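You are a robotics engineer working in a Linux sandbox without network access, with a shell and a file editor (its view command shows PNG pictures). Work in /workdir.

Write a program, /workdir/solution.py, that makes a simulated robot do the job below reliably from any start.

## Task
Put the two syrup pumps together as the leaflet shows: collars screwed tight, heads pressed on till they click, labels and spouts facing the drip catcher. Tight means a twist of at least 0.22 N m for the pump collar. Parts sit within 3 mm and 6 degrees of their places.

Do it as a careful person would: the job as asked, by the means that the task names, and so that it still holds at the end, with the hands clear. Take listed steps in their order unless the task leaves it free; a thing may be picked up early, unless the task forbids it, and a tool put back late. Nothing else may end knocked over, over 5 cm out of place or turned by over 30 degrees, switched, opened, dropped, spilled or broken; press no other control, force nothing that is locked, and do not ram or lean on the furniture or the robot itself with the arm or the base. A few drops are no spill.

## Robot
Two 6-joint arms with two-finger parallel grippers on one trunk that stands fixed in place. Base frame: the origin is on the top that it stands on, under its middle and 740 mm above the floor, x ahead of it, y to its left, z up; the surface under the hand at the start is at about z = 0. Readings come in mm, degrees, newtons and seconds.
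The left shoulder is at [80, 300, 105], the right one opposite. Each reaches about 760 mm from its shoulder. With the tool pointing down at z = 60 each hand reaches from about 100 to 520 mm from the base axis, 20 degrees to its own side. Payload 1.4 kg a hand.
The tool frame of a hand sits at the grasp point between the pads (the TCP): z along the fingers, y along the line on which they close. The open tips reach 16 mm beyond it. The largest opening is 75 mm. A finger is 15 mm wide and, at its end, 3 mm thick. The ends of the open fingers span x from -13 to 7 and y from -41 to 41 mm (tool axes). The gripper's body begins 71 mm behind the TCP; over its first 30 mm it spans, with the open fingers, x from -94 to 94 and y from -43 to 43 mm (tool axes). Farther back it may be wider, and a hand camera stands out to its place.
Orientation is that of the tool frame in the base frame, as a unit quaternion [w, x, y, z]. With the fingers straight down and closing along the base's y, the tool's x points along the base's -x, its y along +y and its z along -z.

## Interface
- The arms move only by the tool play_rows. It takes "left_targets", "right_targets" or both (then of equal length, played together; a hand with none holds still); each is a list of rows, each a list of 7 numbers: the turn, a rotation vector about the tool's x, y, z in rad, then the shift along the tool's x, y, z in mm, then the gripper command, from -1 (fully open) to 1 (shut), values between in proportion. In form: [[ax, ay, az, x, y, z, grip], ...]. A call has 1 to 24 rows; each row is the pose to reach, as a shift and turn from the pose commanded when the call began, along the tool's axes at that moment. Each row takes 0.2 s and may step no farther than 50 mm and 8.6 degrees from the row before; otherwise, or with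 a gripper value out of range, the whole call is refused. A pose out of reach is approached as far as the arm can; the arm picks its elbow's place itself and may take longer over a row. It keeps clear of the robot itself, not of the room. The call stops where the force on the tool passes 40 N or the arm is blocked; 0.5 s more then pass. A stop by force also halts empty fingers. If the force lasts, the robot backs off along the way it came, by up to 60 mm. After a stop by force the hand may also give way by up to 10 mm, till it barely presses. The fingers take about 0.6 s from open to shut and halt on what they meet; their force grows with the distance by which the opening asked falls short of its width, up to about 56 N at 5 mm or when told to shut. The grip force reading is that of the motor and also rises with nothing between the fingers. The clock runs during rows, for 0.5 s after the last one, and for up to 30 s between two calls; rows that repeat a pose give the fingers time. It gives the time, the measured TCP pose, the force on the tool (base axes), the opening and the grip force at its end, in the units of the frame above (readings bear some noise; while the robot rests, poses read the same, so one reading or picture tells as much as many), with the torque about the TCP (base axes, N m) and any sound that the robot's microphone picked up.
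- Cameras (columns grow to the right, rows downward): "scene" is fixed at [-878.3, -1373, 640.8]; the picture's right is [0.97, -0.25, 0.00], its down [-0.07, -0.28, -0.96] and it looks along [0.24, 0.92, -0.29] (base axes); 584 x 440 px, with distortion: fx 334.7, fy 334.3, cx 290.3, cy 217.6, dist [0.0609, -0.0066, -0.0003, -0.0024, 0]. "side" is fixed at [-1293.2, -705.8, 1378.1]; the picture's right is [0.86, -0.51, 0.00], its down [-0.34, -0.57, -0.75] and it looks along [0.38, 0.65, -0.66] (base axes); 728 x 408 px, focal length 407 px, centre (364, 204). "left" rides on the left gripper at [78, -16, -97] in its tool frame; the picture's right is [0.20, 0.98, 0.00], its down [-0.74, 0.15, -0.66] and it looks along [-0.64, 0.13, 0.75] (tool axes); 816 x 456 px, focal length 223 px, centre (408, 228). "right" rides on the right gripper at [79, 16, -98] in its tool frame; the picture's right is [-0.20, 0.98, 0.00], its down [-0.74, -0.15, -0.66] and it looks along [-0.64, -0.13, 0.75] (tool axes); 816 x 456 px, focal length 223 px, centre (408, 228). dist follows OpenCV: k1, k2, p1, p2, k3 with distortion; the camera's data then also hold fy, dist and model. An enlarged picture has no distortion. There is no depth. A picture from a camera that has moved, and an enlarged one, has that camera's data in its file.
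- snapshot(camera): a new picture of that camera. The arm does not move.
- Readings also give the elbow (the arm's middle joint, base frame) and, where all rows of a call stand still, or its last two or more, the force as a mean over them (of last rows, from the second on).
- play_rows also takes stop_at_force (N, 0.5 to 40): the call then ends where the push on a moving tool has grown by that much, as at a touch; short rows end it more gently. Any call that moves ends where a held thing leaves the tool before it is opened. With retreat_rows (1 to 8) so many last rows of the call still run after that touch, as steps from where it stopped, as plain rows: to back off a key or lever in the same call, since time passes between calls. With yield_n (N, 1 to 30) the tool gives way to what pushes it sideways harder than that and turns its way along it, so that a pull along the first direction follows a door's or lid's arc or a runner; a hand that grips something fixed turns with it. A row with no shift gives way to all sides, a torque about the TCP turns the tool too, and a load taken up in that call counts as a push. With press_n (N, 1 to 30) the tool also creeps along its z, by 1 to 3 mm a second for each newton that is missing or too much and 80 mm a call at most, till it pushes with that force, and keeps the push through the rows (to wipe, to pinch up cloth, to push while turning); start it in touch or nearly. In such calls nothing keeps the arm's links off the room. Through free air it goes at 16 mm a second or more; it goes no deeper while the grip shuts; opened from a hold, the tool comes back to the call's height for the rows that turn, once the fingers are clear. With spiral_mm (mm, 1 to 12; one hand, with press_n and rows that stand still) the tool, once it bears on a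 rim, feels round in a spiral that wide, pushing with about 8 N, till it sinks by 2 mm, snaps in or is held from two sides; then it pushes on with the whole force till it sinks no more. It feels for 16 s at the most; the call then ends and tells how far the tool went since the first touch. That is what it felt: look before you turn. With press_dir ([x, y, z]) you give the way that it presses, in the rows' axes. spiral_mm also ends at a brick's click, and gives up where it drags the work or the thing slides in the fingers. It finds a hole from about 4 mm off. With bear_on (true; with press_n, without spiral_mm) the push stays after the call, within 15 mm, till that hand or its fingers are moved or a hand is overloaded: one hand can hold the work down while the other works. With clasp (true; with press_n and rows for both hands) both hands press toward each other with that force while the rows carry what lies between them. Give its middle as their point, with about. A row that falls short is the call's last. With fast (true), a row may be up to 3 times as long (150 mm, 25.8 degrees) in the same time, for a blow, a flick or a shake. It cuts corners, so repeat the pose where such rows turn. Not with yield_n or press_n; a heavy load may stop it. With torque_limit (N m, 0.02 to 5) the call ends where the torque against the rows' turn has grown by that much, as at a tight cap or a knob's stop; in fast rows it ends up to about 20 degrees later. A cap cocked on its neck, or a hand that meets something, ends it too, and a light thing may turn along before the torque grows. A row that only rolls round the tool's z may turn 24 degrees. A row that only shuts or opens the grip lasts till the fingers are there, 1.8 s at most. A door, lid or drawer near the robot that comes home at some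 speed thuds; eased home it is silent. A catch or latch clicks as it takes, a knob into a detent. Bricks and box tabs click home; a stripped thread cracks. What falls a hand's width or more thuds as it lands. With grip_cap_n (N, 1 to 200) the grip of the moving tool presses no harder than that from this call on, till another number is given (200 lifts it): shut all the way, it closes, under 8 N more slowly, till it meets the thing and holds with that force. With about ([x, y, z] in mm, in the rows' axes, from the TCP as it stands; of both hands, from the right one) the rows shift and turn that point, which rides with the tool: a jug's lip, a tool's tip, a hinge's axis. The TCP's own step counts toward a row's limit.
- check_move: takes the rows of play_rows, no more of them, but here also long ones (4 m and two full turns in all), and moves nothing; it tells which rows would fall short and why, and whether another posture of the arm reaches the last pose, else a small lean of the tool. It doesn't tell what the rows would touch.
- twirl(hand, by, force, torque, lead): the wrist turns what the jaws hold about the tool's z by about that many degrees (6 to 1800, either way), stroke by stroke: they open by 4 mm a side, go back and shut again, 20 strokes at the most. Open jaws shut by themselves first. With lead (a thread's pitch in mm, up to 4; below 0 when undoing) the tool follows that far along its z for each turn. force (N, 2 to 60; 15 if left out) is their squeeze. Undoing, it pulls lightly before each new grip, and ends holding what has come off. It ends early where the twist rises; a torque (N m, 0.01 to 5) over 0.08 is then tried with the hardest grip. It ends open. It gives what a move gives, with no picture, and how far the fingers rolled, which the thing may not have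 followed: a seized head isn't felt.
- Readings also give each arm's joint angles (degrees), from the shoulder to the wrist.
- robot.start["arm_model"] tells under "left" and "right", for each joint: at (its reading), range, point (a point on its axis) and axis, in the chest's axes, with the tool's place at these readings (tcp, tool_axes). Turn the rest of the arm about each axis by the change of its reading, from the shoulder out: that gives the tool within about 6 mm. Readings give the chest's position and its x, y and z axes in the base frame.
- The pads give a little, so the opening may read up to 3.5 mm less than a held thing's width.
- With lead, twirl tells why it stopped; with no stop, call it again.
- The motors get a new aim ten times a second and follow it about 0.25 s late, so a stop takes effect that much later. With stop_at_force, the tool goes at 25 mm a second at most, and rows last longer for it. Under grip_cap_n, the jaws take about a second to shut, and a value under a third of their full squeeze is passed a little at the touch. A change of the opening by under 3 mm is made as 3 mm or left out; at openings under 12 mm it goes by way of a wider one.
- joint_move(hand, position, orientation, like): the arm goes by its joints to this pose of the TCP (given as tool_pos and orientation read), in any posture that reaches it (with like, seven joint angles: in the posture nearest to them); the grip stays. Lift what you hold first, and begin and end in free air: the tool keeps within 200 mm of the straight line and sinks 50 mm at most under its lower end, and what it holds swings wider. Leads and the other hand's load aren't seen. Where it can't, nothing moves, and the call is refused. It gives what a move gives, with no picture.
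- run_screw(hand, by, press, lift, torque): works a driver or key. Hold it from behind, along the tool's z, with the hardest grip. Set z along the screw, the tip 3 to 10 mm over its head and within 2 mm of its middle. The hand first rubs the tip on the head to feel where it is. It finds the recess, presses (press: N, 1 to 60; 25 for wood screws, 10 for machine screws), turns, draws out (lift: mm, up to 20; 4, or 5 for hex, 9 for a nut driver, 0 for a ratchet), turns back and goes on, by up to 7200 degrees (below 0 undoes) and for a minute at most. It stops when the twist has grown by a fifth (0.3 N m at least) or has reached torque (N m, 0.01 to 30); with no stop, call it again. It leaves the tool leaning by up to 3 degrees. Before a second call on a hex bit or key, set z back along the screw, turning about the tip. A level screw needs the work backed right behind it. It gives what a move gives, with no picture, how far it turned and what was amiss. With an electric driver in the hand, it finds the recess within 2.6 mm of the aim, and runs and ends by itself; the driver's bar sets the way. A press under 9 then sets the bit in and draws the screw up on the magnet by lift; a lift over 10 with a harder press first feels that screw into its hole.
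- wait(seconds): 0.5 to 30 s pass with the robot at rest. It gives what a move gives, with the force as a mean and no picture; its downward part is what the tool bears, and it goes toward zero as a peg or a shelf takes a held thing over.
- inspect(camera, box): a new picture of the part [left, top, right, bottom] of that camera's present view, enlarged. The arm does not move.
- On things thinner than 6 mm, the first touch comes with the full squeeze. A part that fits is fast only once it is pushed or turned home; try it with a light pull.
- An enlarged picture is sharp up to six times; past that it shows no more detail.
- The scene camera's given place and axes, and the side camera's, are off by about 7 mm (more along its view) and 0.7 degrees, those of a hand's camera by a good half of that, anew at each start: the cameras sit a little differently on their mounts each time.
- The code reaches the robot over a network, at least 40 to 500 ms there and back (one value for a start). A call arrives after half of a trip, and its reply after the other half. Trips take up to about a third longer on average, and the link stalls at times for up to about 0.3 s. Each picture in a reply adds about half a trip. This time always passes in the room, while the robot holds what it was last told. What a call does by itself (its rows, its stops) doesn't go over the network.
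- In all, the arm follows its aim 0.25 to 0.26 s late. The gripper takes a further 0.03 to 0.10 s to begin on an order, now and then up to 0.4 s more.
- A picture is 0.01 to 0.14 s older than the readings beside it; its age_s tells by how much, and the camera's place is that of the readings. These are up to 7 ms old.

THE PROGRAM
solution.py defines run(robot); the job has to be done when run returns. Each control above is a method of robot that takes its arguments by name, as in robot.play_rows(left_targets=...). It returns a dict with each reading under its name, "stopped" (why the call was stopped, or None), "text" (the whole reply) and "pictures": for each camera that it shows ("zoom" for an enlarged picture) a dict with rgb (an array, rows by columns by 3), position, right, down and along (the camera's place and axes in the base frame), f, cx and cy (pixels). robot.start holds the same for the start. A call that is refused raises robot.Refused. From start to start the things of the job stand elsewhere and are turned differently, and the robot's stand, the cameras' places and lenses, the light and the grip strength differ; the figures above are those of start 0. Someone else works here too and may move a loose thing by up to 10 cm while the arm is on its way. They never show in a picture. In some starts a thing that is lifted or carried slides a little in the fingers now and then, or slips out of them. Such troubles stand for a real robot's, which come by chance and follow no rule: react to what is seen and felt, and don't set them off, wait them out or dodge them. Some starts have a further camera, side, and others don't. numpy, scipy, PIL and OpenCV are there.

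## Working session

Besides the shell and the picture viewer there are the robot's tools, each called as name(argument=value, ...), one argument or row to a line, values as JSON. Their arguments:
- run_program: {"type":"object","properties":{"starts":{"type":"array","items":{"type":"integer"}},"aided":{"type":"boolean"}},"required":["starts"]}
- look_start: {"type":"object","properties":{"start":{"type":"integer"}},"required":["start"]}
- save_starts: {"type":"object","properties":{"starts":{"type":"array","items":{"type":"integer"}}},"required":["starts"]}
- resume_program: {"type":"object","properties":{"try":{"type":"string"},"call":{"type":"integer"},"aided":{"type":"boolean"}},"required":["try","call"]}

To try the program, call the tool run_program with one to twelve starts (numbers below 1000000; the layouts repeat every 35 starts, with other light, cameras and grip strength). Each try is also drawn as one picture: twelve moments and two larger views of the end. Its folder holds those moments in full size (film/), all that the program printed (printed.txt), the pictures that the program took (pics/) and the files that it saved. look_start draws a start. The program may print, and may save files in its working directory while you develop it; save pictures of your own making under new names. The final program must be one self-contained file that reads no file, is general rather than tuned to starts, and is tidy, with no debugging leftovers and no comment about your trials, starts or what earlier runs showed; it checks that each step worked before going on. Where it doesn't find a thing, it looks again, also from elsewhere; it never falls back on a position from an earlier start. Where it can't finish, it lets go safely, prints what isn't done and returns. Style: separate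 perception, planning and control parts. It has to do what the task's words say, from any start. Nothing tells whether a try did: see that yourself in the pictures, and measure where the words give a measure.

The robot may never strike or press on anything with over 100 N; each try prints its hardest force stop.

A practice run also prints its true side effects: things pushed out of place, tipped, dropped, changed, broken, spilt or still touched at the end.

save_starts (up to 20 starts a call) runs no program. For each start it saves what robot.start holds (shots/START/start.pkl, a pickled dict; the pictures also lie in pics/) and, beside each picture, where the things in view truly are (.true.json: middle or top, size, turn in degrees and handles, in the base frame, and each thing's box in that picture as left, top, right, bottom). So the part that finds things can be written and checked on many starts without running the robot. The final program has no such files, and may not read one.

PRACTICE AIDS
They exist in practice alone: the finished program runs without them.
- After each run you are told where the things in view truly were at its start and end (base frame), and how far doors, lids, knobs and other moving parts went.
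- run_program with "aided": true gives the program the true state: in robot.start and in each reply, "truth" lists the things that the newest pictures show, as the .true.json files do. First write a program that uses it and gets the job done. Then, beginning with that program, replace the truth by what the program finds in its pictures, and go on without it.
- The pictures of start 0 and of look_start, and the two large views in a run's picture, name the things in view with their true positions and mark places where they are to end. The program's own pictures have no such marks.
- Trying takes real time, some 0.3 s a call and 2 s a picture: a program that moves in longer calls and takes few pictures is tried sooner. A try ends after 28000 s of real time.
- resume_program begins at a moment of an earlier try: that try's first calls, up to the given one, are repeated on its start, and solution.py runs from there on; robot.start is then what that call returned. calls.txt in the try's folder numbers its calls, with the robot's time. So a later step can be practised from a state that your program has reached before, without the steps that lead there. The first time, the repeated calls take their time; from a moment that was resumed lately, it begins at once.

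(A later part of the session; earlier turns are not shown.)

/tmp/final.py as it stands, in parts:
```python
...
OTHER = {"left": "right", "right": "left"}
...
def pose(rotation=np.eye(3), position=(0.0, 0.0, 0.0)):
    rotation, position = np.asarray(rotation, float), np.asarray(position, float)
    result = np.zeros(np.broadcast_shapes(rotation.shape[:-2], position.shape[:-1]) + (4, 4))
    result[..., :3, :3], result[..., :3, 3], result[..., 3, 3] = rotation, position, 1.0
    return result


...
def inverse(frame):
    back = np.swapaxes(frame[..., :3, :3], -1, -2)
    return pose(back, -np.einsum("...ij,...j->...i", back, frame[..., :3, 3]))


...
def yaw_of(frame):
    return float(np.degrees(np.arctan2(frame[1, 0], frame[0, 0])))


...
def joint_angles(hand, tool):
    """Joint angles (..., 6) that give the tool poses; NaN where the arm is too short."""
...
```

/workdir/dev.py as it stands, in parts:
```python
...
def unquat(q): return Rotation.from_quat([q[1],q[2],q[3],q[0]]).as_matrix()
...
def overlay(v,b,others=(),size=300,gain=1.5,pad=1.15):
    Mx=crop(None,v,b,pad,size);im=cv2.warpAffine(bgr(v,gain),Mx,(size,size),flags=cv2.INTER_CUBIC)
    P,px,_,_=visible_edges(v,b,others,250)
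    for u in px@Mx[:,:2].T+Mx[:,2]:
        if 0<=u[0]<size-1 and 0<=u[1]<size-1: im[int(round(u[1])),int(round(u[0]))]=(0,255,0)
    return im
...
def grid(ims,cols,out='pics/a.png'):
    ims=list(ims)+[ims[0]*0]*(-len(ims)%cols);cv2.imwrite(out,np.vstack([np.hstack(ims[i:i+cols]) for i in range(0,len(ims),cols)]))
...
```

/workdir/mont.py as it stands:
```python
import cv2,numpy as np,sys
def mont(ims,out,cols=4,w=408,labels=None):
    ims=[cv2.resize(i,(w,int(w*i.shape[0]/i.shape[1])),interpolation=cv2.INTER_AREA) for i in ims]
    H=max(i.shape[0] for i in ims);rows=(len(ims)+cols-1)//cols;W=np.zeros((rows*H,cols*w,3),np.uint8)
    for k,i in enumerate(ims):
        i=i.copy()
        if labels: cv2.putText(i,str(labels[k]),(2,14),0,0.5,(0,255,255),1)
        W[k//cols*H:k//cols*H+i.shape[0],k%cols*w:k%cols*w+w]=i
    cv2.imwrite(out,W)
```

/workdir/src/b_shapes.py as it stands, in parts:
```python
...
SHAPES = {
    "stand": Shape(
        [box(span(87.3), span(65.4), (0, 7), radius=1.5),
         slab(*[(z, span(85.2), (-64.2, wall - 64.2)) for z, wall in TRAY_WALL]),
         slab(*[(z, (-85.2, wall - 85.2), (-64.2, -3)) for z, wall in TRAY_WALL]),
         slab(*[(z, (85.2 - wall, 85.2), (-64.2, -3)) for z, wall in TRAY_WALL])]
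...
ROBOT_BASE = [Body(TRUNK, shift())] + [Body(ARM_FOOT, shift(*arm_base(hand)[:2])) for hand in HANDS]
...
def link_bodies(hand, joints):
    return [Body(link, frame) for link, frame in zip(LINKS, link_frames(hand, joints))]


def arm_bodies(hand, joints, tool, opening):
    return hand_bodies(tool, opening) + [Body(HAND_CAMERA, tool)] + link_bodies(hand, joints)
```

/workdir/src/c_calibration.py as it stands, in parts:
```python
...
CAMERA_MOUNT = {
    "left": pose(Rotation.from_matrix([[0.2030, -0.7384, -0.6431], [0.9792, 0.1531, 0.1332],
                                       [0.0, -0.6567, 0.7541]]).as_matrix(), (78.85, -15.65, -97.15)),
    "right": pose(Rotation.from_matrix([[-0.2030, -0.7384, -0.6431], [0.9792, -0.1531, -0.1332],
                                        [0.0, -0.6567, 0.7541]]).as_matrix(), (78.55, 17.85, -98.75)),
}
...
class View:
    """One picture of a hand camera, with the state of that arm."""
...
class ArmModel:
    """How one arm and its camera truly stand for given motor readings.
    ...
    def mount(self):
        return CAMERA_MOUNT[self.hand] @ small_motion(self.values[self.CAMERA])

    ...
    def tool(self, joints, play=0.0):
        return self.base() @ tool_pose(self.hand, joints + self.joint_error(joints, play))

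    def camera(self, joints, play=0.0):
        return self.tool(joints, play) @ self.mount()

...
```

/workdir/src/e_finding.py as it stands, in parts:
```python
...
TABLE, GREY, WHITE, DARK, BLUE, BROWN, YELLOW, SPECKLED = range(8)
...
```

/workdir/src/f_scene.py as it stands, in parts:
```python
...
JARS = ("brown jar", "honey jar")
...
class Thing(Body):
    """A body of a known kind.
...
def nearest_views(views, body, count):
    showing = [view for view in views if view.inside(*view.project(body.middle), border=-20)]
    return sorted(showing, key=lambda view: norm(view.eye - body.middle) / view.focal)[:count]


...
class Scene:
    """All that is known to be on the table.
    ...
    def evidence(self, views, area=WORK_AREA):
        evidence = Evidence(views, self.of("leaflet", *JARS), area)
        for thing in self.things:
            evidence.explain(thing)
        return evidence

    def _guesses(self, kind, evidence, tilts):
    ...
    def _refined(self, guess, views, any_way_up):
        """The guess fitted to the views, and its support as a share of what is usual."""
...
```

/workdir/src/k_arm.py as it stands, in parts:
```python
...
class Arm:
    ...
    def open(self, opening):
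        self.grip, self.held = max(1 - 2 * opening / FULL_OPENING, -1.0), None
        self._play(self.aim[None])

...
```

```bash
cd /workdir && cat src/e_finding.py; cat devlog.py
```

```text
# ======================================================================================
# Perception: finding things by their colours
# ======================================================================================

TABLE, GREY, WHITE, DARK, BLUE, BROWN, YELLOW, SPECKLED = range(8)
LEVELS = np.array([4.0, 9.0, 15.0, 22.0, 30.0, 42.0, 56.0, 72.0, 95.0, 120.0])
CELL = 3.0
WORK_AREA = np.array([[-39.0, -780.0], [720.0, 840.0]])


@dataclass(frozen=True)
class Look:
    """How many things of a kind there are, and how they show.

    period: the turn after which one looks alike (0 if it is round). support: the share of its
    edges that pictures usually show. tilts: how it can rest, the usual way first.
    """
    count: int
    colour: int
    period: float
    support: float
    tilts: tuple = (0,)


LOOKS = {
    "leaflet": Look(2, WHITE, 360, 0.4),
    "brown jar": Look(1, BROWN, 90, 0.36, (0, 90)),
    "honey jar": Look(1, YELLOW, 90, 0.36, (0, 90)),
    "drainer": Look(2, BLUE, 360, 0.48),
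    "stand": Look(1, GREY, 360, 0.5),
    "catcher": Look(1, GREY, 180, 0.66),
    "barrel": Look(2, WHITE, 0, 0.6, (85,)),
    "plunger": Look(2, WHITE, 0, 0.55, (0, 94)),
    "collar": Look(2, DARK, 0, 0.62, (0, 180, 90)),
    "head": Look(2, GREY, 360, 0.62, (0, 180, 92, -92)),
    "spring": Look(2, SPECKLED, 0, 0.42, (0, 90)),
}


def resting(kind, tilt=0.0, x=0.0, y=0.0, yaw=0.0):
    """The pose of a thing that lies on the table with its middle over (x, y)."""
    shape = SHAPES[kind]
    rotation = turn(2, yaw) @ turn(1 if kind == "head" else 0, tilt)
    middle = rotation @ shape.middle
    return pose(rotation, (x - middle[0], y - middle[1], -(shape.surface @ rotation[2]).min()))


def ramp(values, low, high):
    return np.clip((values - low) / (high - low), 0, 1)


def tones(view):
    """Brightness, redness and yellowness of each pixel, on logarithmic scales."""
    red, green, blue = np.moveaxis(np.log(smoothed(view, 1) + 4), -1, 0)
    return np.stack([(red + green + blue) / 3, red - green, green - blue], -1)


def robot_mask(view):
    if "robot" not in view.cache:
        view.cache["robot"] = covered(view, [*view.own_hand(), *view.robot], 3)
    return view.cache["robot"]


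def table_tone(view):
    """The typical tone of the table in a view."""
    pixels, depth = view.project(np.mgrid[0:440:8, -430:430:8, 0:1].reshape(3, -1).T.astype(float))
    column, row = np.round(pixels[view.inside(pixels, depth)]).astype(int).T
    free = ~robot_mask(view)[row, column]
    samples = tones(view)[row[free], column[free]] if free.sum() > 50 else tones(view)[::4, ::4].reshape(-1, 3)
    warm = samples[(np.abs(samples[:, 1] - 0.23) < 0.14) & (np.abs(samples[:, 2] - 0.37) < 0.14)]
    return np.median(warm if len(warm) > len(samples) / 5 else samples, 0)


def colour_shares(view):
    """How far each pixel has each of the colours, judged against the table's tone."""
    bright, red, yellow = np.moveaxis(tones(view) - table_tone(view), -1, 0)
    detail = np.abs(bright - cv2.GaussianBlur(bright, (0, 0), 4.0))
    blue = ramp(-red, 0.19, 0.25)
    grey = ramp(-0.55 * red - 0.83 * yellow, 0.05, 0.15) * (1 - blue)
    return np.stack([1 - ramp(np.hypot(red, yellow), 0.06, 0.14), grey, grey * ramp(bright, -0.5, 0.1),
                     grey * ramp(-bright, -0.45, 0.1), blue,
                     ramp(red, 0.12, 0.25) * ramp(-red, -0.9, -0.7) * ramp(-yellow, -0.9, -0.65),
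                     ramp(yellow, 0.5, 0.8) * ramp(-red, -0.6, -0.4),
                     ramp(cv2.GaussianBlur(detail, (0, 0), 1.2), 0.04, 0.14) * ramp(-yellow, -0.25, -0.1) * (1 - blue)],
                    -1).astype(np.float32)


class Evidence:
    """The colours that several views agree on, at each cell and level over a part of the table."""

    def __init__(self, views, hidden=(), area=WORK_AREA):
        self.corner, self.size = area[0], ((area[1] - area[0]) / CELL).astype(int)
        self.cells = cells = np.moveaxis(np.indices(self.size), 0, -1) * CELL + self.corner
        self.taken = np.zeros(self.size, np.uint8)
        sums = np.zeros((len(LEVELS), *self.size, 9), np.float32)
        for view in views:
            free = np.float32(~(robot_mask(view) | covered(view, hidden, 2)))[..., None]
            shares = np.concatenate([colour_shares(view) * free, free], -1)
            slant = np.hypot(norm(cells - view.eye[:2]), view.eye[2])
            ahead = (cells - view.eye[:2]) @ view.camera[:2, 2] + (40 - view.eye[2]) * view.camera[2, 2] > 60
            weight = np.float32(ahead * np.minimum(1, 400 / slant) ** 3 * np.minimum(1, view.eye[2] / slant / 0.6))
            lens = np.array([[view.focal, 0, view.centre[0]], [0, view.focal, view.centre[1]], [0, 0, 1]])
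            for level, total in zip(LEVELS, sums):
                plane = np.column_stack([(0, CELL, 0), (CELL, 0, 0), np.append(self.corner, level) - view.eye])
                total += weight[..., None] * cv2.warpPerspective(
                    shares, lens @ view.camera[:3, :3].T @ plane, tuple(map(int, self.size[::-1])),
                    flags=cv2.INTER_LINEAR | cv2.WARP_INVERSE_MAP)
        self.seen = sums[..., -1]
        self.shares = np.moveaxis(sums[..., :-1] / (self.seen[..., None] + 0.02), -1, 0)
        self.ground = self.shares[TABLE] + self.shares[BLUE]

    def explain(self, thing):
        """Takes a known thing out of the evidence; only a drainer may have other things on it."""
        footprint = np.zeros(self.size, np.uint8)
        for skin in thing.shape.skins:
            outline = np.round((apply(thing.pose, skin)[:, :2] - self.corner) / CELL).astype(np.int32)
            cv2.fillConvexPoly(footprint, cv2.convexHull(np.ascontiguousarray(outline[:, ::-1])), 1)
        self.taken |= footprint
        self.shares[BLUE if thing.kind == "drainer" else slice(GREY, None)] *= ~ndimage.binary_dilation(footprint)

    def _mean(self, volume, cells, offsets):
        """Mean of a volume over offsets (x, y in mm and a level's number) from each cell."""
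        where = np.clip(cells[:, None] + np.round(offsets[:, :2] / CELL).astype(int), 0, self.size - 1)
        return volume[offsets[:, 2].astype(int), where[..., 0], where[..., 1]].mean(1)

    def candidates(self, kind, tilt, count):
        """The best places, as (score, pose), where the kind's colour fills its form and stops around it."""
        look, radius = LOOKS[kind], SHAPES[kind].radius
        inner, outer = template(kind, tilt)
        volume = self.shares[look.colour] ** 2
        surround = np.maximum(volume, 0.7 - self.ground)
        stride = max(int(radius / 45), 1)
        core = inner[np.argmin(norm(inner[:, :2]) + 0.01 * inner[:, 2])]
        likely = ndimage.maximum_filter(volume[int(core[2])], 2 * int(norm(core[:2]) / CELL) + 3) > 0.12
        cells = np.argwhere(likely[::stride, ::stride]) * stride
        period = 360 if tilt % 180 else look.period or 1
        found = []
        for yaw in np.arange(0, period, np.clip(500 / radius, 4, 15)):
            within, around = inner @ turn(2, yaw).T, outer @ turn(2, yaw).T
            best = cells[np.argsort(self._mean(surround, cells, around[::10]) - self._mean(volume, cells, within[::8]))[:1000]]
            score = self._mean(volume, best, within) - self._mean(surround, best, around)
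            found += [(score[k], *best[k] * CELL + self.corner, yaw) for k in np.argsort(-score)[:500]]
        found, chosen = np.array(sorted(found, reverse=True)).reshape(-1, 4), []
        while len(found) and len(chosen) < count and found[0, 0] > 0.08:
            score, x, y, yaw = found[0]
            chosen.append((score, resting(kind, tilt, x, y, yaw)))
            found = found[(norm(found[:, 1:3] - (x, y)) > 0.6 * radius) | (np.abs(wrap(found[:, 3] - yaw, period)) > 50)]
        return chosen

    def clutter(self):
        """A body that encloses all that is neither bare table nor explained."""
        unknown = ~ndimage.binary_dilation(self.taken, iterations=4) & (self.seen[0] > 0.05)
        filled = np.logical_and.accumulate(self.shares[TABLE, :7] < 0.25) & unknown
        filled = ndimage.binary_opening(filled, np.ones((1, 4, 4)))[:, ::2, ::2]
        heights = np.where(filled, LEVELS[:7, None, None] + 5, -1).max(0)
        return Body(Relief(heights, 2 * CELL), shift(*self.corner))


class Relief(Shape):
    """A shape given by its height over each cell of a grid."""

    def __init__(self, heights, step):
        levels = np.arange(0, 96, step)
        self.heights, self.step = heights, step
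        self.grid = np.float32((ndimage.distance_transform_edt(levels > heights[..., None]) - 0.5) * step)
        self.low, self.high = np.zeros(3), (np.array(self.grid.shape) - 1) * step
        self.middle, self.radius = self.high / 2, norm(self.high) / 2

    def without(self, bodies):
        """The relief cleared where bodies, posed in its frame, stand."""
        heights = self.heights.copy()
        for body in bodies:
            low, high = np.maximum(np.array(body.bounds)[:, :2] / self.step + [[-2], [3]], 0).astype(int)
            heights[low[0]:high[0], low[1]:high[1]] = -1
        return Relief(heights, self.step)


@lru_cache(maxsize=None)
def template(kind, tilt):
    """Offsets (x, y, level's number) that lie within a resting thing, and just around it."""
    shape, frame = SHAPES[kind], resting(kind, tilt)
    ticks = np.linspace(-1, 1, 121) * (shape.radius + 12)
    offsets = np.stack(np.meshgrid(ticks, ticks, np.arange(len(LEVELS)), indexing="ij"), -1).reshape(-1, 3)
    points = apply(inverse(frame), np.column_stack([offsets[:, :2], LEVELS[offsets[:, 2].astype(int)]]))
    distance = np.min([solid.distance(points) for solid in shape.solids], 0)
    inside = distance < -0.5
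    footprint = np.repeat(distance.reshape(-1, len(LEVELS)).min(1), len(LEVELS))
    around = (footprint > 4) & (footprint < 12) & np.isin(offsets[:, 2], np.unique(offsets[inside, 2])[:3])
    if kind == "leaflet":
        front = (points[:, 1] < -65) & (offsets[:, 2] == 0)
        inside, around = (distance < 1.5) & front, (footprint > 4) & (footprint < 25) & front
    if kind == "plunger":
        inside &= points[:, 2] > 28
        around = (distance > 3) & (distance < 8) & (points[:, 2] > 28)
    if kind == "head" and tilt == 0:
        spout_level = LEVELS[offsets[:, 2].astype(int)] == 22
        inside, around = inside & spout_level, (distance > 3) & (distance < 10) & spout_level
    pick = np.random.default_rng(0).choice
    return offsets[pick(np.flatnonzero(inside), 120)], offsets[pick(np.flatnonzero(around), 120)]

# ---------------------------------------------------------------- dev only
import pickle as _pk, time as _tm, traceback as _tb, base64 as _b64
np.set_printoptions(precision=1,suppress=True,linewidth=170)
_T=[0];_R=[None];_N=[]
class Logged:
    def __init__(s,robot,n=0):
        s._r=robot;s.start=robot.start;s.Refused=robot.Refused;s.log=[];s.n=n;s._rec('start',{},robot.start);_R[0]=s
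    def _rec(s,name,kw,r):
        d={k:v for k,v in r.items() if k!='pictures'};d['pictures']={}
        for c,p in r.get('pictures',{}).items():
            d['pictures'][c]={k:v for k,v in p.items() if k!='rgb'}
            cv2.imwrite(f'im{s.n:04d}{c}.png',p['rgb'][...,::-1])
        s.log.append((s.n,name,kw,d));s.n+=1;s.last=r;_T[0]=r.get('time',_T[0])
        for l in r.get('text','').split('\n'):
            if any(w in l.lower() for w in('sound','click','thud','crack','heard','microphone')): note('SOUND '+l[:150])
    def __getattr__(s,name):
        def call(**kw):
            r=getattr(s._r,name)(**kw);s._rec(name,kw,r);return r
        return call
    def save(s): _pk.dump(s.log,open('log.pkl','wb'));_pk.dump(_N,open('fits.pkl','wb'))
def _vd(v):
    n=[e[0] for e in _R[0].log if e[3]['pictures']][-1] if not hasattr(v,'n') else v.n
    return dict(n=n,hand=v.hand,focal=v.focal,centre=v.centre,joints=v.joints,play=v.play,opening=v.opening,camera=v.camera,mount=v.mount)
_view=Arm.view
def _numbered(self,box=None):
    v=_view(self,box);v.n=_R[0].n-1;return v
Arm.view=_numbered
def note(text,thing=None,fit=None,views=(),others=(),axes=None):
    R=_R[0]
    if R is None: return
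    if fit is not None:
        d=difference(pose(fit.pose[:3,:3],apply(fit.pose,thing.shape.middle)),pose(thing.pose[:3,:3],thing.middle))
        if axes is not None: d=np.r_[d[:3]@axes[:3,:3],d[3:]@axes[:3,:3]]
        _N.append(dict(text=text,kind=thing.kind,before=thing.pose.copy(),pose=fit.pose,support=fit.support,views=[_vd(v) for v in views],others=[(o.kind,o.pose.copy()) for o in others if hasattr(o,'kind')]))
        text='#%d %s %s s%.2f n%d d%s at %s'%(len(_N)-1,text,thing.kind,fit.support,fit.seen,d,fit.pose[:3,3])
    open('notes.txt','a').write('%d t%.0f %s\n'%(R.n-1,_T[0],text))
def checkpoint(job,name):
    rig=job.rig;S=rig.scene;T=S.things+S.lost
    st=dict(n=_R[0].n-1,models={h:m.values for h,m in rig.models.items()},things=[(t.kind,t.pose,t.fitted) for t in T],labels=[t.label_known for t in T],lost=len(S.lost),heights=np.int8(S.clutter.shape.heights),extent=S.extent,
        pumps=[({r:T.index(t) for r,t in p.parts.items()},p.heights,p.clicked) for p in job.pumps],
        arms={h:dict(joints=a.joints,opening=a.opening,hold=a.hold and a.hold.__dict__,grip=a.grip,play=a.play,aim=a.aim,lead=a.lead,load=a.load,held=T.index(a.held) if a.held else None) for h,a in rig.arms.items()},name=name)
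    _pk.dump(st,open(f'state_{name}.pkl','wb'));note('CHECKPOINT %s'%name);_R[0].save()
def restore(job,st):
    rig=job.rig;S=rig.scene
    for h,v in st['models'].items(): rig.models[h].values=v
    T=[Thing(SHAPES[k],p,k,f,l) for (k,p,f),l in zip(st['things'],st['labels'])];S.things,S.lost=T[:len(T)-st['lost']],T[len(T)-st['lost']:];S.clutter=Body(Relief(np.float64(st['heights']),2*CELL),shift(*WORK_AREA[0]));S.extent=st['extent']
    for p,(parts,heights,clicked) in zip(job.pumps,st['pumps']): p.parts,p.heights,p.clicked={r:T[i] for r,i in parts.items()},heights,clicked
    for h,d in st['arms'].items():
        a=rig.arms[h];a.grip,a.play,a.aim,a.lead,a.load=d['grip'],d['play'],d['aim'],d['lead'],d['load'];a.hold=d['hold'] and Hold(**d['hold']);a.held=None if d['held'] is None else T[d['held']]
HOOKS={}
def run(robot):
    st=_pk.loads(_b64.b64decode(STATE)) if 'STATE' in globals() else None
    R=Logged(robot,st['n'] if st else 0);job=Job(R);steps=job.steps();first=0
    if st: restore(job,st);first=st['name']+1
    def wrapped(k,name,f):
        def g():
            note('STEP %d %s'%(k,name));f();checkpoint(job,k)
            if k in HOOKS: HOOKS[k](job)
        return name,g
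    job.steps=lambda:[wrapped(k,*s) for k,s in enumerate(steps)][first:globals().get('LAST',99)+1]
    try:
        if 'first' in HOOKS: HOOKS['first'](job)
        job.run()
    except Exception as e:
        note(_tb.format_exc());print('CRASH',repr(e)[:200])
    finally:
        note('cpu %.0f'%_tm.process_time());R.save()
```

```bash
cd /workdir && cat tfind.py; cat lab.py; cat mkreplay.py | head -30
```

```text
exec(open('dev.py').read())
for run in (RUNS[int(sys.argv[1]):int(sys.argv[2])]):
    V,M=calibrated(run);G,B=aligned_truth(run);t=time.time();S=Scene();S.take_stock(V);s='%s %.0fs '%(run,time.time()-t)
    pickle.dump(([(t.kind,t.pose) for t in S.things],S.clutter.shape.heights),open(f'pics/scene_{run}.pkl','wb'))
    for k,l in LOOKS.items():
        s+=' |'+k[:5]
        for b in S.of(k):
            c=[o for kk,o in B if kk==k and norm(o.middle-b.middle)<12]
            s+=' %.1f'%norm(c[0].middle-b.middle) if c else ' (%d,%d,%d)'%(*b.middle[:2],yaw_of(b.pose))
            if c and k in ('stand','head'): s+='/%.0f'%wrap(yaw_of(b.pose)-yaw_of(c[0].pose))
            if k in JARS and c:
                v=label_votes(b,V,S.others(b));i=int(round(wrap(yaw_of(c[0].pose)-yaw_of(b.pose))/90))%4
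                s+=' ['+' '.join('%.1f:%.1f'%(x[0],x[1]/(x[0]+1e-6)) for x in np.roll(v,-i,0))+']'
        s+=' MISSING'*(l.count-len(S.of(k)))
    print(s,flush=True)
exec(open('dev.py').read())
rows=[]
for run in RUNS:
    V,M=calibrated(run);S=load_scene(run);G,T=aligned_truth(run)
    for jar in S.of(*JARS):
        tb=[b for k,b in T if k==jar.kind][0]
        k=int(np.round(wrap(yaw_of(tb.pose)-yaw_of(jar.pose))/90));jar.pose=jar.pose@pose(turn(2,90*k))
        votes=label_votes(jar,V,S.others(jar));print(run,jar.kind,votes.T.ravel(),label_side(votes))
        ims=[]
        for side in range(4):
            fr=jar.pose@pose(turn(2,90*side));c=apply(fr,(0,-28,75));best=[]
            for v in V:
                f=-fr[:3,1]@unit(v.eye-c);px,d=v.project(c)
                if f>0.15 and v.inside(px,d,8) and not any(o.hides(c[None],v.eye,3)[0] for o in (*v.own_hand(),*v.robot,*S.others(jar))): best.append((f*v.focal/d,v))
            best=[b[1] for b in sorted(best,key=lambda b:-b[0])[:1]]
            for j in range(1):
                ims.append(rectify(best[j],apply(fr,(0,-28,0)),fr[:3,0],fr[:3,2],(-30,30),(35,115),1.5,1000,1.4) if j<len(best) else np.zeros((120,90,3),np.uint8))
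        rows.append(np.hstack(ims+[np.full((120,8,3),255,np.uint8)]))
grid(rows,4)
import pickle,sys
run,a,b=sys.argv[1],int(sys.argv[2]),int(sys.argv[3]);looks=eval(sys.argv[4])
L=pickle.load(open(f'runs/{run}/log.pkl','rb'))
calls=[(n,name,kw) for n,name,kw,d in L if a<n<=b and name=='play_rows']
open('solution.py','w').write('''CALLS=%r
LOOKS=%r
def run(robot):
    for n,name,kw in CALLS:
        r=robot.play_rows(**kw);h='left' if 'left_targets' in kw else 'right'
        if n in LOOKS:
            T=robot.snapshot(camera=h).get('truth',[])
            print(n,r[h+'_wrist_torque'][2],[(t['name'][-6:],round(t['centre'][1]),t['yaw']) for t in T if any(w in t['name'] for w in('collar','jar','syrup stand'))])
'''%(calls,list(looks)))
```

View /workdir/runs/040_start177/im0008left.png

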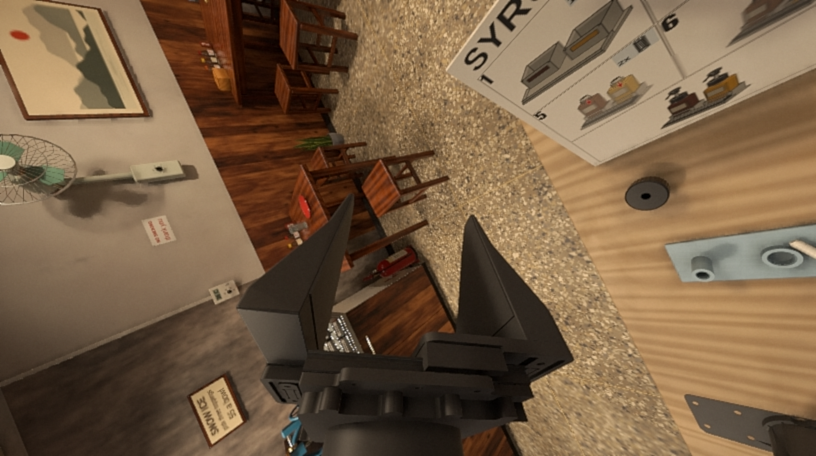

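```bash
cd /workdir && cat dev.py; cat gr3.py | head -30
```

```text
import glob,pickle,sys,os,time,json
for _f in sorted(glob.glob('/workdir/src/[a-z]_*.py')): exec(compile(open(_f).read(),_f,'exec'))
np.set_printoptions(precision=2,suppress=True,linewidth=170)
from mont import mont
def unquat(q): return Rotation.from_quat([q[1],q[2],q[3],q[0]]).as_matrix()
def old_views(run):
    L=pickle.load(open(f'runs/{run}/log.pkl','rb'));V=[];play={h:0 for h in HANDS};last={h:0.4 for h in HANDS}
    for e in L:
        if e['kind']=='play':
            h=e['hand'];q=e['r'][h+'_joint angles'][0];play[h]=np.clip(play[h]-(q-last[h])/0.1,-1,1);last[h]=q;continue
        h=e['hand'];p=list(e['r']['pics'].values())[0]
        T=pose(Rotation.from_matrix(np.c_[p['right'],p['down'],p['along']]).as_matrix(),p['position'])
        v=View(h,cv2.imread(f"runs/{run}/im{e['n']:04d}.png")[...,::-1].copy(),p['f'],np.array([p['cx'],p['cy']])-0.5,joint_angles(h,T@inverse(CAMERA_MOUNT[h])),play[h],75.,T)
        v.n=e['n'];v.kind=e['kind'];V.append(v)
    return V
def cal_views(run):
    D,M=pickle.load(open(f'pics/cal_{run}.pkl','rb'));V=[]
    for d in D:
        v=View(d['hand'],d['rgb'],d['focal'],d['centre'],d['joints'],d['play'],75.,d['camera']);v.mount=ArmModel(v.hand,M[v.hand]).mount();v.n=d['n'];v.kind=d['kind'];v.good=d['good'];V.append(v)
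    return V
def truth0(run):
    L=pickle.load(open(f'runs/{run}/log.pkl','rb'));out={}
    for e in L:
        for t in e['r'].get('truth',[]): out[(t['name'],tuple(t['centre']))]=t
    return list(out.values())
def rectify(v,O,ex,ey,xr,yr,s=8,grid=10,gain=1.6):
    X,Y=np.meshgrid(np.arange(xr[0],xr[1],1/s),np.arange(yr[1],yr[0],-1/s));P=np.array(O)+X[...,None]*ex+Y[...,None]*ey
    uv,_=v.project(P);im=cv2.convertScaleAbs(cv2.remap(v.rgb,uv.astype('f4'),None,cv2.INTER_CUBIC)[...,::-1].copy(),alpha=gain)
    for x in range(int(np.ceil(xr[0]/grid))*grid,int(xr[1]),grid):
        for y in range(int(np.ceil(yr[0]/grid))*grid,int(yr[1])+1,grid): cv2.circle(im,(int((x-xr[0])*s),int((yr[1]-y)*s)),1,(0,255,0) if x and y else (0,0,255),-1)
    return im
def best_views(V,X,n=6,rad=0,key=None):
    c=[]
    for v in V:
        uv,d=v.project(np.array(X,float));r=rad*v.focal/max(d,1)
        if v.kind=='zoom' and v.good and v.inside(uv,d,r+2): c.append((key(v) if key else -v.focal/d,v))
    return [v for _,v in sorted(c,key=lambda a:a[0])[:n]]
def draw(im,v,body,col=(0,255,0),others=(),sp=1,rad=0):
    eye=v.camera[:3,3];P,_=body.shape.edges(apply(inverse(body.pose),eye),sp);P=apply(body.pose,P)
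    h=body.hides(P,eye,-0.35)
    for o in others: h|=o.hides(P,eye,0)
    uv,d=v.project(P[~h])
    for u in uv[v.inside(uv,d)]:
        if rad: cv2.circle(im,(int(round(u[0])),int(round(u[1]))),rad,col,-1)
        else: im[int(round(u[1])),int(round(u[0]))]=col
    return im
def bgr(v,gain=1.4): return cv2.convertScaleAbs(v.rgb[...,::-1].copy(),alpha=gain)
KIND={'syrup stand':'stand','drip catcher':'catcher','brown sugar jar':'brown jar','honey jar':'honey jar','pump barrel':'barrel','pump spring':'spring','pump plunger':'plunger','pump collar':'collar','pump head':'head','parts drainer':'drainer'}
def truth_body(t):
    k=KIND.get(t['name'])
    if k is None: return None,None
    S=SHAPES[k];R=turn(2,t['yaw'])@turn(0,t['tilt'])
    return k,Body(S,pose(R,np.array(t['centre'])-R@S.middle))
def crop(im,v,b,pad=1.15,size=300):
    uv,d=v.project(apply(b.pose,b.shape.surface));lo,hi=uv.min(0),uv.max(0);c=(lo+hi)/2;r=max((hi-lo).max()/2*pad,12)
    s=size/2/r;Mx=np.array([[s,0,size/2-c[0]*s],[0,s,size/2-c[1]*s]]);return Mx
def overlay(v,b,others=(),size=300,gain=1.5,pad=1.15):
    Mx=crop(None,v,b,pad,size);im=cv2.warpAffine(bgr(v,gain),Mx,(size,size),flags=cv2.INTER_CUBIC)
    P,px,_,_=visible_edges(v,b,others,250)
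    for u in px@Mx[:,:2].T+Mx[:,2]:
        if 0<=u[0]<size-1 and 0<=u[1]<size-1: im[int(round(u[1])),int(round(u[0]))]=(0,255,0)
    return im
def survey_views(run):
    V=[]
    for n,h,f,c,q,play,qo in pickle.load(open(f'runs/{run}/survey.pkl','rb')):
        m=ArmModel(h);v=View(h,cv2.imread(f'runs/{run}/im{n:04d}{h}.png')[...,::-1].copy(),f,c,q,play,75.,m.camera(q,play),m.mount());v.qo=qo;V.append(v)
    return V
def calibrated(run,redo=False):
    V=survey_views(run);p=f'pics/cal_{run}.pkl'
    if redo or not os.path.exists(p):
        c=Calibration();t=time.time()
        for v in V: c.add(v)
        r=c.solve();print(run,'miss %.2f'%r,len(c.pairs),sum(len(x[2]) for x in c.pairs),'%.1fs'%(time.time()-t));pickle.dump(([v.camera for v in V],{h:c.models[h].values for h in HANDS}),open(p,'wb'))
    C,M=pickle.load(open(p,'rb'));M={h:ArmModel(h,M[h]) for h in HANDS}
    for v,c in zip(V,C):
        v.camera=c;v.mount=M[v.hand].mount();o=OTHER[v.hand]
        v.robot=ROBOT_BASE+link_bodies(v.hand,v.joints)+arm_bodies(o,v.qo,M[o].tool(v.qo),75)
    return V,M
def truths(run):
    out=[]
    for _,_,_,r in pickle.load(open(f'runs/{run}/log.pkl','rb')):
        for t in r.get('truth',[]):
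            if not any(t['name']==o['name'] and norm(np.subtract(t['centre'],o['centre']))<5 for o in out): out.append(t)
    return out
RUNS=[f'008_start{s}' for s in (0,1,4,5,8,9,13,17)]
def aligned_truth(run):
    p=f'pics/al_{run}.pkl'
    if not os.path.exists(p):
        V,M=calibrated(run);B=[truth_body(t) for t in truths(run)];B=[(k,b) for k,b in B if k];a=[];c=[]
        for k,b in B:
            if k in('collar','head','catcher'):
                f=fit_pose(b,freedom([.3,.3,2],[8,8,2]),V);a.append(b.middle);c.append(apply(f.pose,b.shape.middle))
        a,c=np.array(a),np.array(c);a0,c0=a.mean(0),c.mean(0);u,w=(a-a0)[:,:2],(c-c0)[:,:2]
        R=turn(2,np.degrees(np.arctan2((u[:,0]*w[:,1]-u[:,1]*w[:,0]).sum(),(u*w).sum())));G=pose(R,c0-R@a0);print(run,'rigid residual',np.abs(apply(G,a)-c).max(0))
        pickle.dump((G,[(k,G@b.pose) for k,b in B]),open(p,'wb'))
    G,L=pickle.load(open(p,'rb'));return G,[(k,Body(SHAPES[k],T)) for k,T in L]
def load_scene(run):
    T,H=pickle.load(open(f'pics/scene_{run}.pkl','rb'));S=Scene();S.things=[Thing(SHAPES[k],p,k) for k,p in T];S.clutter=Body(Relief(H,2*CELL),shift(*WORK_AREA[0]));return S
_ls=load_scene
def load_scene(run):
    S=_ls(run);p=np.array([t.middle[:2] for t in S.things if t.kind in HOLDS]);S.extent=np.array([[120,p[:,1].min()],[520,p[:,1].max()]]);return S
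def load_fits(run):
    F=pickle.load(open(f'runs/{run}/fits.pkl','rb'))
    for f in F:
        f['V']=[]
        for d in f['views']:
            g=glob.glob(f"runs/{run}/im{d['n']:04d}*.png");g=[x for x in g if 'zoom' in x or d['hand'] in x][0]
            f['V'].append(lambda d=d,g=g:View(d['hand'],cv2.imread(g)[...,::-1].copy(),d['focal'],d['centre'],d['joints'],d['play'],d['opening'],d['camera'],d['mount']))
    return F
def fit_image(f,k=0,pose_=None,gain=1.5):
    v=f['V'][k]();b=Body(SHAPES[f['kind']],f['pose'] if pose_ is None else pose_);im=bgr(v,gain)
    P,px,_,_=visible_edges(v,b,[Body(SHAPES[k],p) for k,p in f['others'] if norm(p[:3,3]-b.pose[:3,3])<300],400)
    for u in px: cv2.circle(im,(int(round(u[0]*8)),int(round(u[1]*8))),9,(0,255,0),-1,cv2.LINE_AA,3)
    return im
def sheet(ims,cols=2,w=680,out='pics/a.png'):
    ims=[cv2.resize(i,(w,int(w*456/816)),interpolation=cv2.INTER_AREA) for i in ims];ims+=[ims[0]*0]*(-len(ims)%cols)
    cv2.imwrite(out,np.vstack([np.hstack(ims[i:i+cols]) for i in range(0,len(ims),cols)]))
def view_of(run,d):
    g=[x for x in glob.glob(f"runs/{run}/im{d['n']:04d}*.png") if 'zoom' in x or d['hand'] in x][0]
    v=View(d['hand'],cv2.imread(g)[...,::-1].copy(),d['focal'],d['centre'],d['joints'],d['play'],d['opening'],d['camera'],d['mount']);v.n=d['n'];return v
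def orbit(kind):
    out=[]
    for run in('013_start0','013_start9','013_start13'):
        st=pickle.load(open(f'runs/{run}/state_survey.pkl','rb'));O,_=pickle.load(open(f'runs/{run}/orbit.pkl','rb'))
        for i,(k,T,_) in enumerate(st['things']):
            if kind in k:
                vs=[view_of(run,z) for j,w,z in O if j==i];others=[Body(SHAPES[k2],T2) for j,(k2,T2,_) in enumerate(st['things']) if j!=i and 5<norm(T2[:3,3]-T[:3,3])<330]
                if len(vs)>2: out.append(dict(run=run,kind=k,pose=T,views=vs,others=others))
    return out
def upright_crop(v,b,size=(400,560),pad=1.08,gain=1.6):
    "re-rendered as by a level camera aimed at the body"
    z=unit(b.middle-v.eye);x=unit(np.cross(z,UP));R=np.c_[x,np.cross(z,x),z];P=(apply(b.pose,b.shape.surface)-v.eye)@R;u=P[:,:2]/P[:,2:]
    f=min(np.array(size)/2/np.abs(u).max(0))/pad;K=np.array([[f,0,size[0]/2],[0,f,size[1]/2],[0,0,1]]);K0=np.array([[v.focal,0,v.centre[0]],[0,v.focal,v.centre[1]],[0,0,1]])
    H=K@R.T@v.camera[:3,:3]@np.linalg.inv(K0);return cv2.warpPerspective(bgr(v,gain),H,size,flags=cv2.INTER_CUBIC),H
def grid(ims,cols,out='pics/a.png'):
    ims=list(ims)+[ims[0]*0]*(-len(ims)%cols);cv2.imwrite(out,np.vstack([np.hstack(ims[i:i+cols]) for i in range(0,len(ims),cols)]))
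def load_state(path):
    st=pickle.load(open(path,'rb'));S=Scene();S.things=[Thing(SHAPES[k],p,k,f) for k,p,f in st['things']];S.clutter=Body(Relief(np.float64(st['heights']),2*CELL),shift(*WORK_AREA[0]));S.extent=st['extent']
    return S,{h:ArmModel(h,v) for h,v in st['models'].items()},st
def lags(run):
    "per play call: n, hand, joints read, joints commanded, previous commanded, reply, kw"
    L=pickle.load(open(f'runs/{run}/log.pkl','rb'));rd=lambda r,h:pose(unquat(r[h+'_orientation']),r[h+'_tool_pos']);cmd={h:rd(L[0][3],h) for h in HANDS};out=[]
    for n,name,kw,r in L[1:]:
        for h in HANDS:
            if h+'_targets' in kw and name=='play_rows':
                row=np.array(kw[h+'_targets'][-1]);c0=cmd[h];cmd[h]=cmd[h]@small_motion(np.r_[np.degrees(row[:3]),row[3:6]]);T=rd(r,h)
                out.append((n,h,joint_angles(h,T),joint_angles(h,cmd[h]),joint_angles(h,c0),r,kw))
                if r['stopped']: cmd[h]=T
    return out
def wide_views(run,k=0):
    L=pickle.load(open(f'runs/{run}/log.pkl','rb'));S,M,st=load_state(f'runs/{run}/state_{k}.pkl');V=[]
    for n,name,kw,d in L:
        if name=='snapshot':
            h=kw['camera'];p=d['pictures'][h];T=pose(Rotation.from_matrix(np.c_[p['right'],p['down'],p['along']]).as_matrix(),p['position']);q=joint_angles(h,T@inverse(CAMERA_MOUNT[h]))
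            v=View(h,cv2.imread(f'runs/{run}/im{n:04d}{h}.png')[...,::-1].copy(),p['f'],np.array([p['cx'],p['cy']])-.5,q,0,75,M[h].camera(q,0),M[h].mount());v.n=n;V.append(v)
    return V
exec(open('dev.py').read())
for run in sys.argv[1:]:
    try: F=load_fits(run)
    except Exception as e: continue
    done=set()
    for i,f in enumerate(F):
        if f['kind']!='catcher' or f['text'] not in('measure','held') or f['views'][0]['n'] in done: continue
        n=f['views'][0]['n'];done.add(n);v=f['V'][0]();occ=[Body(SHAPES[k],p) for k,p in f['others']]
        old=max([g for g in F if g['views'][0]['n']==n and g['kind']=='catcher'],key=lambda g:g['support']+0.03*(g is f))
        th=Thing(SHAPES['catcher'],f['before'],'catcher');t=time.time();fits=[]
        if f['text']=='held':
            tool=v.camera@inverse(v.mount)
            for l,slid in ((1.0, 0), (3.0, 0), (2.5, 8), (2.5, 16), (2.5, 24), (2.5, 32), (7.0, 0)):
                fits.append(fit_pose(Body(th.shape,moved(th.pose,UP*-slid)),held_freedom(tool,l),[v],occ,apply(tool,PAD)))
                if fits[-1].shown and fits[-1].support>HELD_SUPPORT: break
            lean=5
        else:
            on=th.pose[2,3]>5;sp,lean=(4,2.5) if on else (3,0.4)
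            for l in (1,2.5):
                fits.append(fit_pose(th,loose_freedom(th,sp*l,2*l**.5,lean*l),[v],occ))
                if fits[0].support>GOOD_SUPPORT: break
            lean+=1
        f2=likeliest(th,fits,v,occ,lean)
        st=[p for k,p in f['others'] if k=='stand'];loc=(inverse(st[0])@f2.pose)[:3,3]-(0,TRAY_Y,0) if st else np.ones(3)*999
        d=difference(f2.pose,old['pose']);flag='!!' if f2.support<0.75 or norm(d[3:])>3 or norm(d[:3])>3.5 else 'ok'
        print(flag,run,i,f['text'][:4],'old %.2f new %s -> %.2f n%d face %.2f'%(old['support'],' '.join('%.2f'%x.support for x in fits[:3]),f2.support,f2.seen,unit(v.eye-th.middle)@th.pose[:3,2]),'diff',np.round(d,1),('LOC %s'%np.round(loc,1)) if norm(loc)<90 else 'z %.1f'%f2.pose[2,3],'%.1fs'%(time.time()-t),flush=True)
```

```bash
cd /workdir && cat > st1.py <<'E'
exec(open('dev.py').read())
def note(*a,**k): pass
def survey(run):
    L=pickle.load(open(f'runs/{run}/log.pkl','rb'));st=pickle.load(open(f'runs/{run}/state_0.pkl','rb'));M={h:ArmModel(h,v) for h,v in st['models'].items()};V=[]
    for n,name,kw,d in L:
        if name=='snapshot' and n<=st['n']:
            h=kw['camera'];p=d['pictures'][h];T=pose(Rotation.from_matrix(np.c_[p['right'],p['down'],p['along']]).as_matrix(),p['position']);q=joint_angles(h,T@inverse(CAMERA_MOUNT[h]))
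            v=View(h,cv2.imread(f'runs/{run}/im{n:04d}{h}.png')[...,::-1].copy(),p['f'],np.array([p['cx'],p['cy']])-.5,q,0,75,M[h].camera(q,0),M[h].mount());v.n=n;V.append(v)
            o=OTHER[h];To=pose(unquat(d[o+'_orientation']),d[o+'_tool_pos']);qo=joint_angles(o,To)
            v.robot=ROBOT_BASE+link_bodies(h,q)+arm_bodies(o,qo,M[o].tool(qo),75)
    return V,st
if __name__=='__main__':
  for run in sys.argv[1:]:
    V,st=survey(run);s1=pickle.load(open(f'runs/{run}/state_1.pkl','rb'));true=[p for k,p,f in s1['things'] if k=='stand'][0]
    S=Scene();S.things=[Thing(SHAPES[k],p,k) for k,p,f in st['things'] if k in('leaflet',*JARS,'drainer')]
    E=S.evidence(V);print('true',true[:3,3],yaw_of(true))
    for score,g in S._guesses('stand',E,(0,)):
        t,s=S._refined(g,V,False);print('%.2f'%score,g.pose[:3,3],'%.0f'%yaw_of(g.pose),'->',t.pose[:3,3],'%.0f s%.2f'%(yaw_of(t.pose),s))
    t,s=S._refined(Thing(SHAPES['stand'],true,'stand'),V,False);print('from true',s)
    ims=[cv2.resize(np.uint8(np.clip(E.shares[c,l],0,1)*255)[60:220,170:330],None,fx=2,fy=2,interpolation=0) for c in (GREY,TABLE) for l in (0,2,4)]
    grid([cv2.cvtColor(i,8) for i in ims]+[overlay(v,t,size=320) for v in nearest_views(V,t,6)],3)
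E
export OMP_NUM_THREADS=1; python3 st1.py 040_start177
```

```text
Traceback (most recent call last):
  File "/workdir/st1.py", line 14, in <module>
    V,st=survey(run);s1=pickle.load(open(f'runs/{run}/state_1.pkl','rb'));true=[p for k,p,f in s1['things'] if k=='stand'][0]
         ~~~~~~^^^^^
  File "/workdir/st1.py", line 9, in survey
    o=OTHER[h];To=pose(unquat(d[o+'_orientation']),d[o+'_tool_pos']);qo=joint_angles(o,To)
                              ~^^^^^^^^^^^^^^^^^^
KeyError: 'right_orientation'
```

View /workdir/pics/a.png

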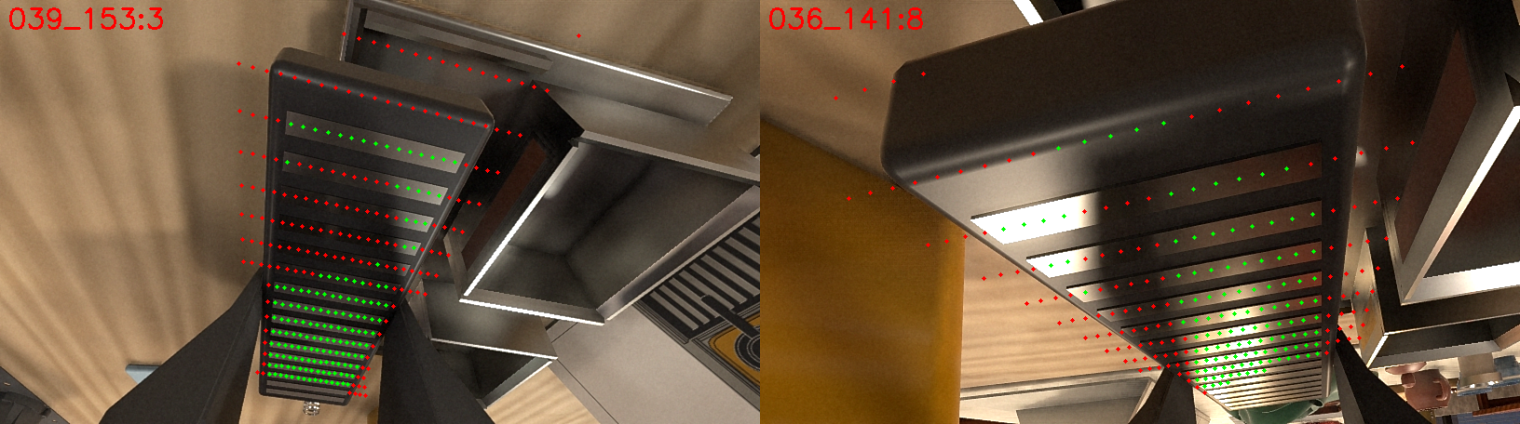

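```bash
cd /workdir && python3 - <<'E'
s=open('st1.py').read()
s=s.replace("        if name=='snapshot' and","        if 'left_orientation' in d: last=d\n        if name=='snapshot' and").replace("d[o+'_orientation']","last[o+'_orientation']").replace("d[o+'_tool_pos']","last[o+'_tool_pos']")
open('st1.py','w').write(s)
E
export OMP_NUM_THREADS=1; python3 st1.py 040_start177
```

```text
true [365.3  -30.36   3.5 ] -87.05521846669913
0.61 [ 393. -498.   -0.] -176 -> [ 400.15 -497.29   -3.85] 179 s0.46
0.59 [ 399. -618.   -0.] -6 -> [ 400.71 -631.2    -3.14] 1 s0.40
0.57 [123. -48.  -0.] 90 -> [130.53 -47.52  -1.77] 91 s0.39
0.56 [ 591. -678.   -0.] 152 -> [ 586.76 -702.73   -0.02] 165 s0.38
0.48 [ 705. -480.   -0.] -91 -> [ 707.91 -494.1    -0.96] -90 s0.37
0.48 [ 393. -606.   -0.] -176 -> [ 398.84 -598.13   -5.3 ] -177 s0.37
0.48 [ 405. -498.   -0.] 4 -> [ 398.11 -498.33   -0.1 ] -1 s0.41
from true 1.000826286133963
```

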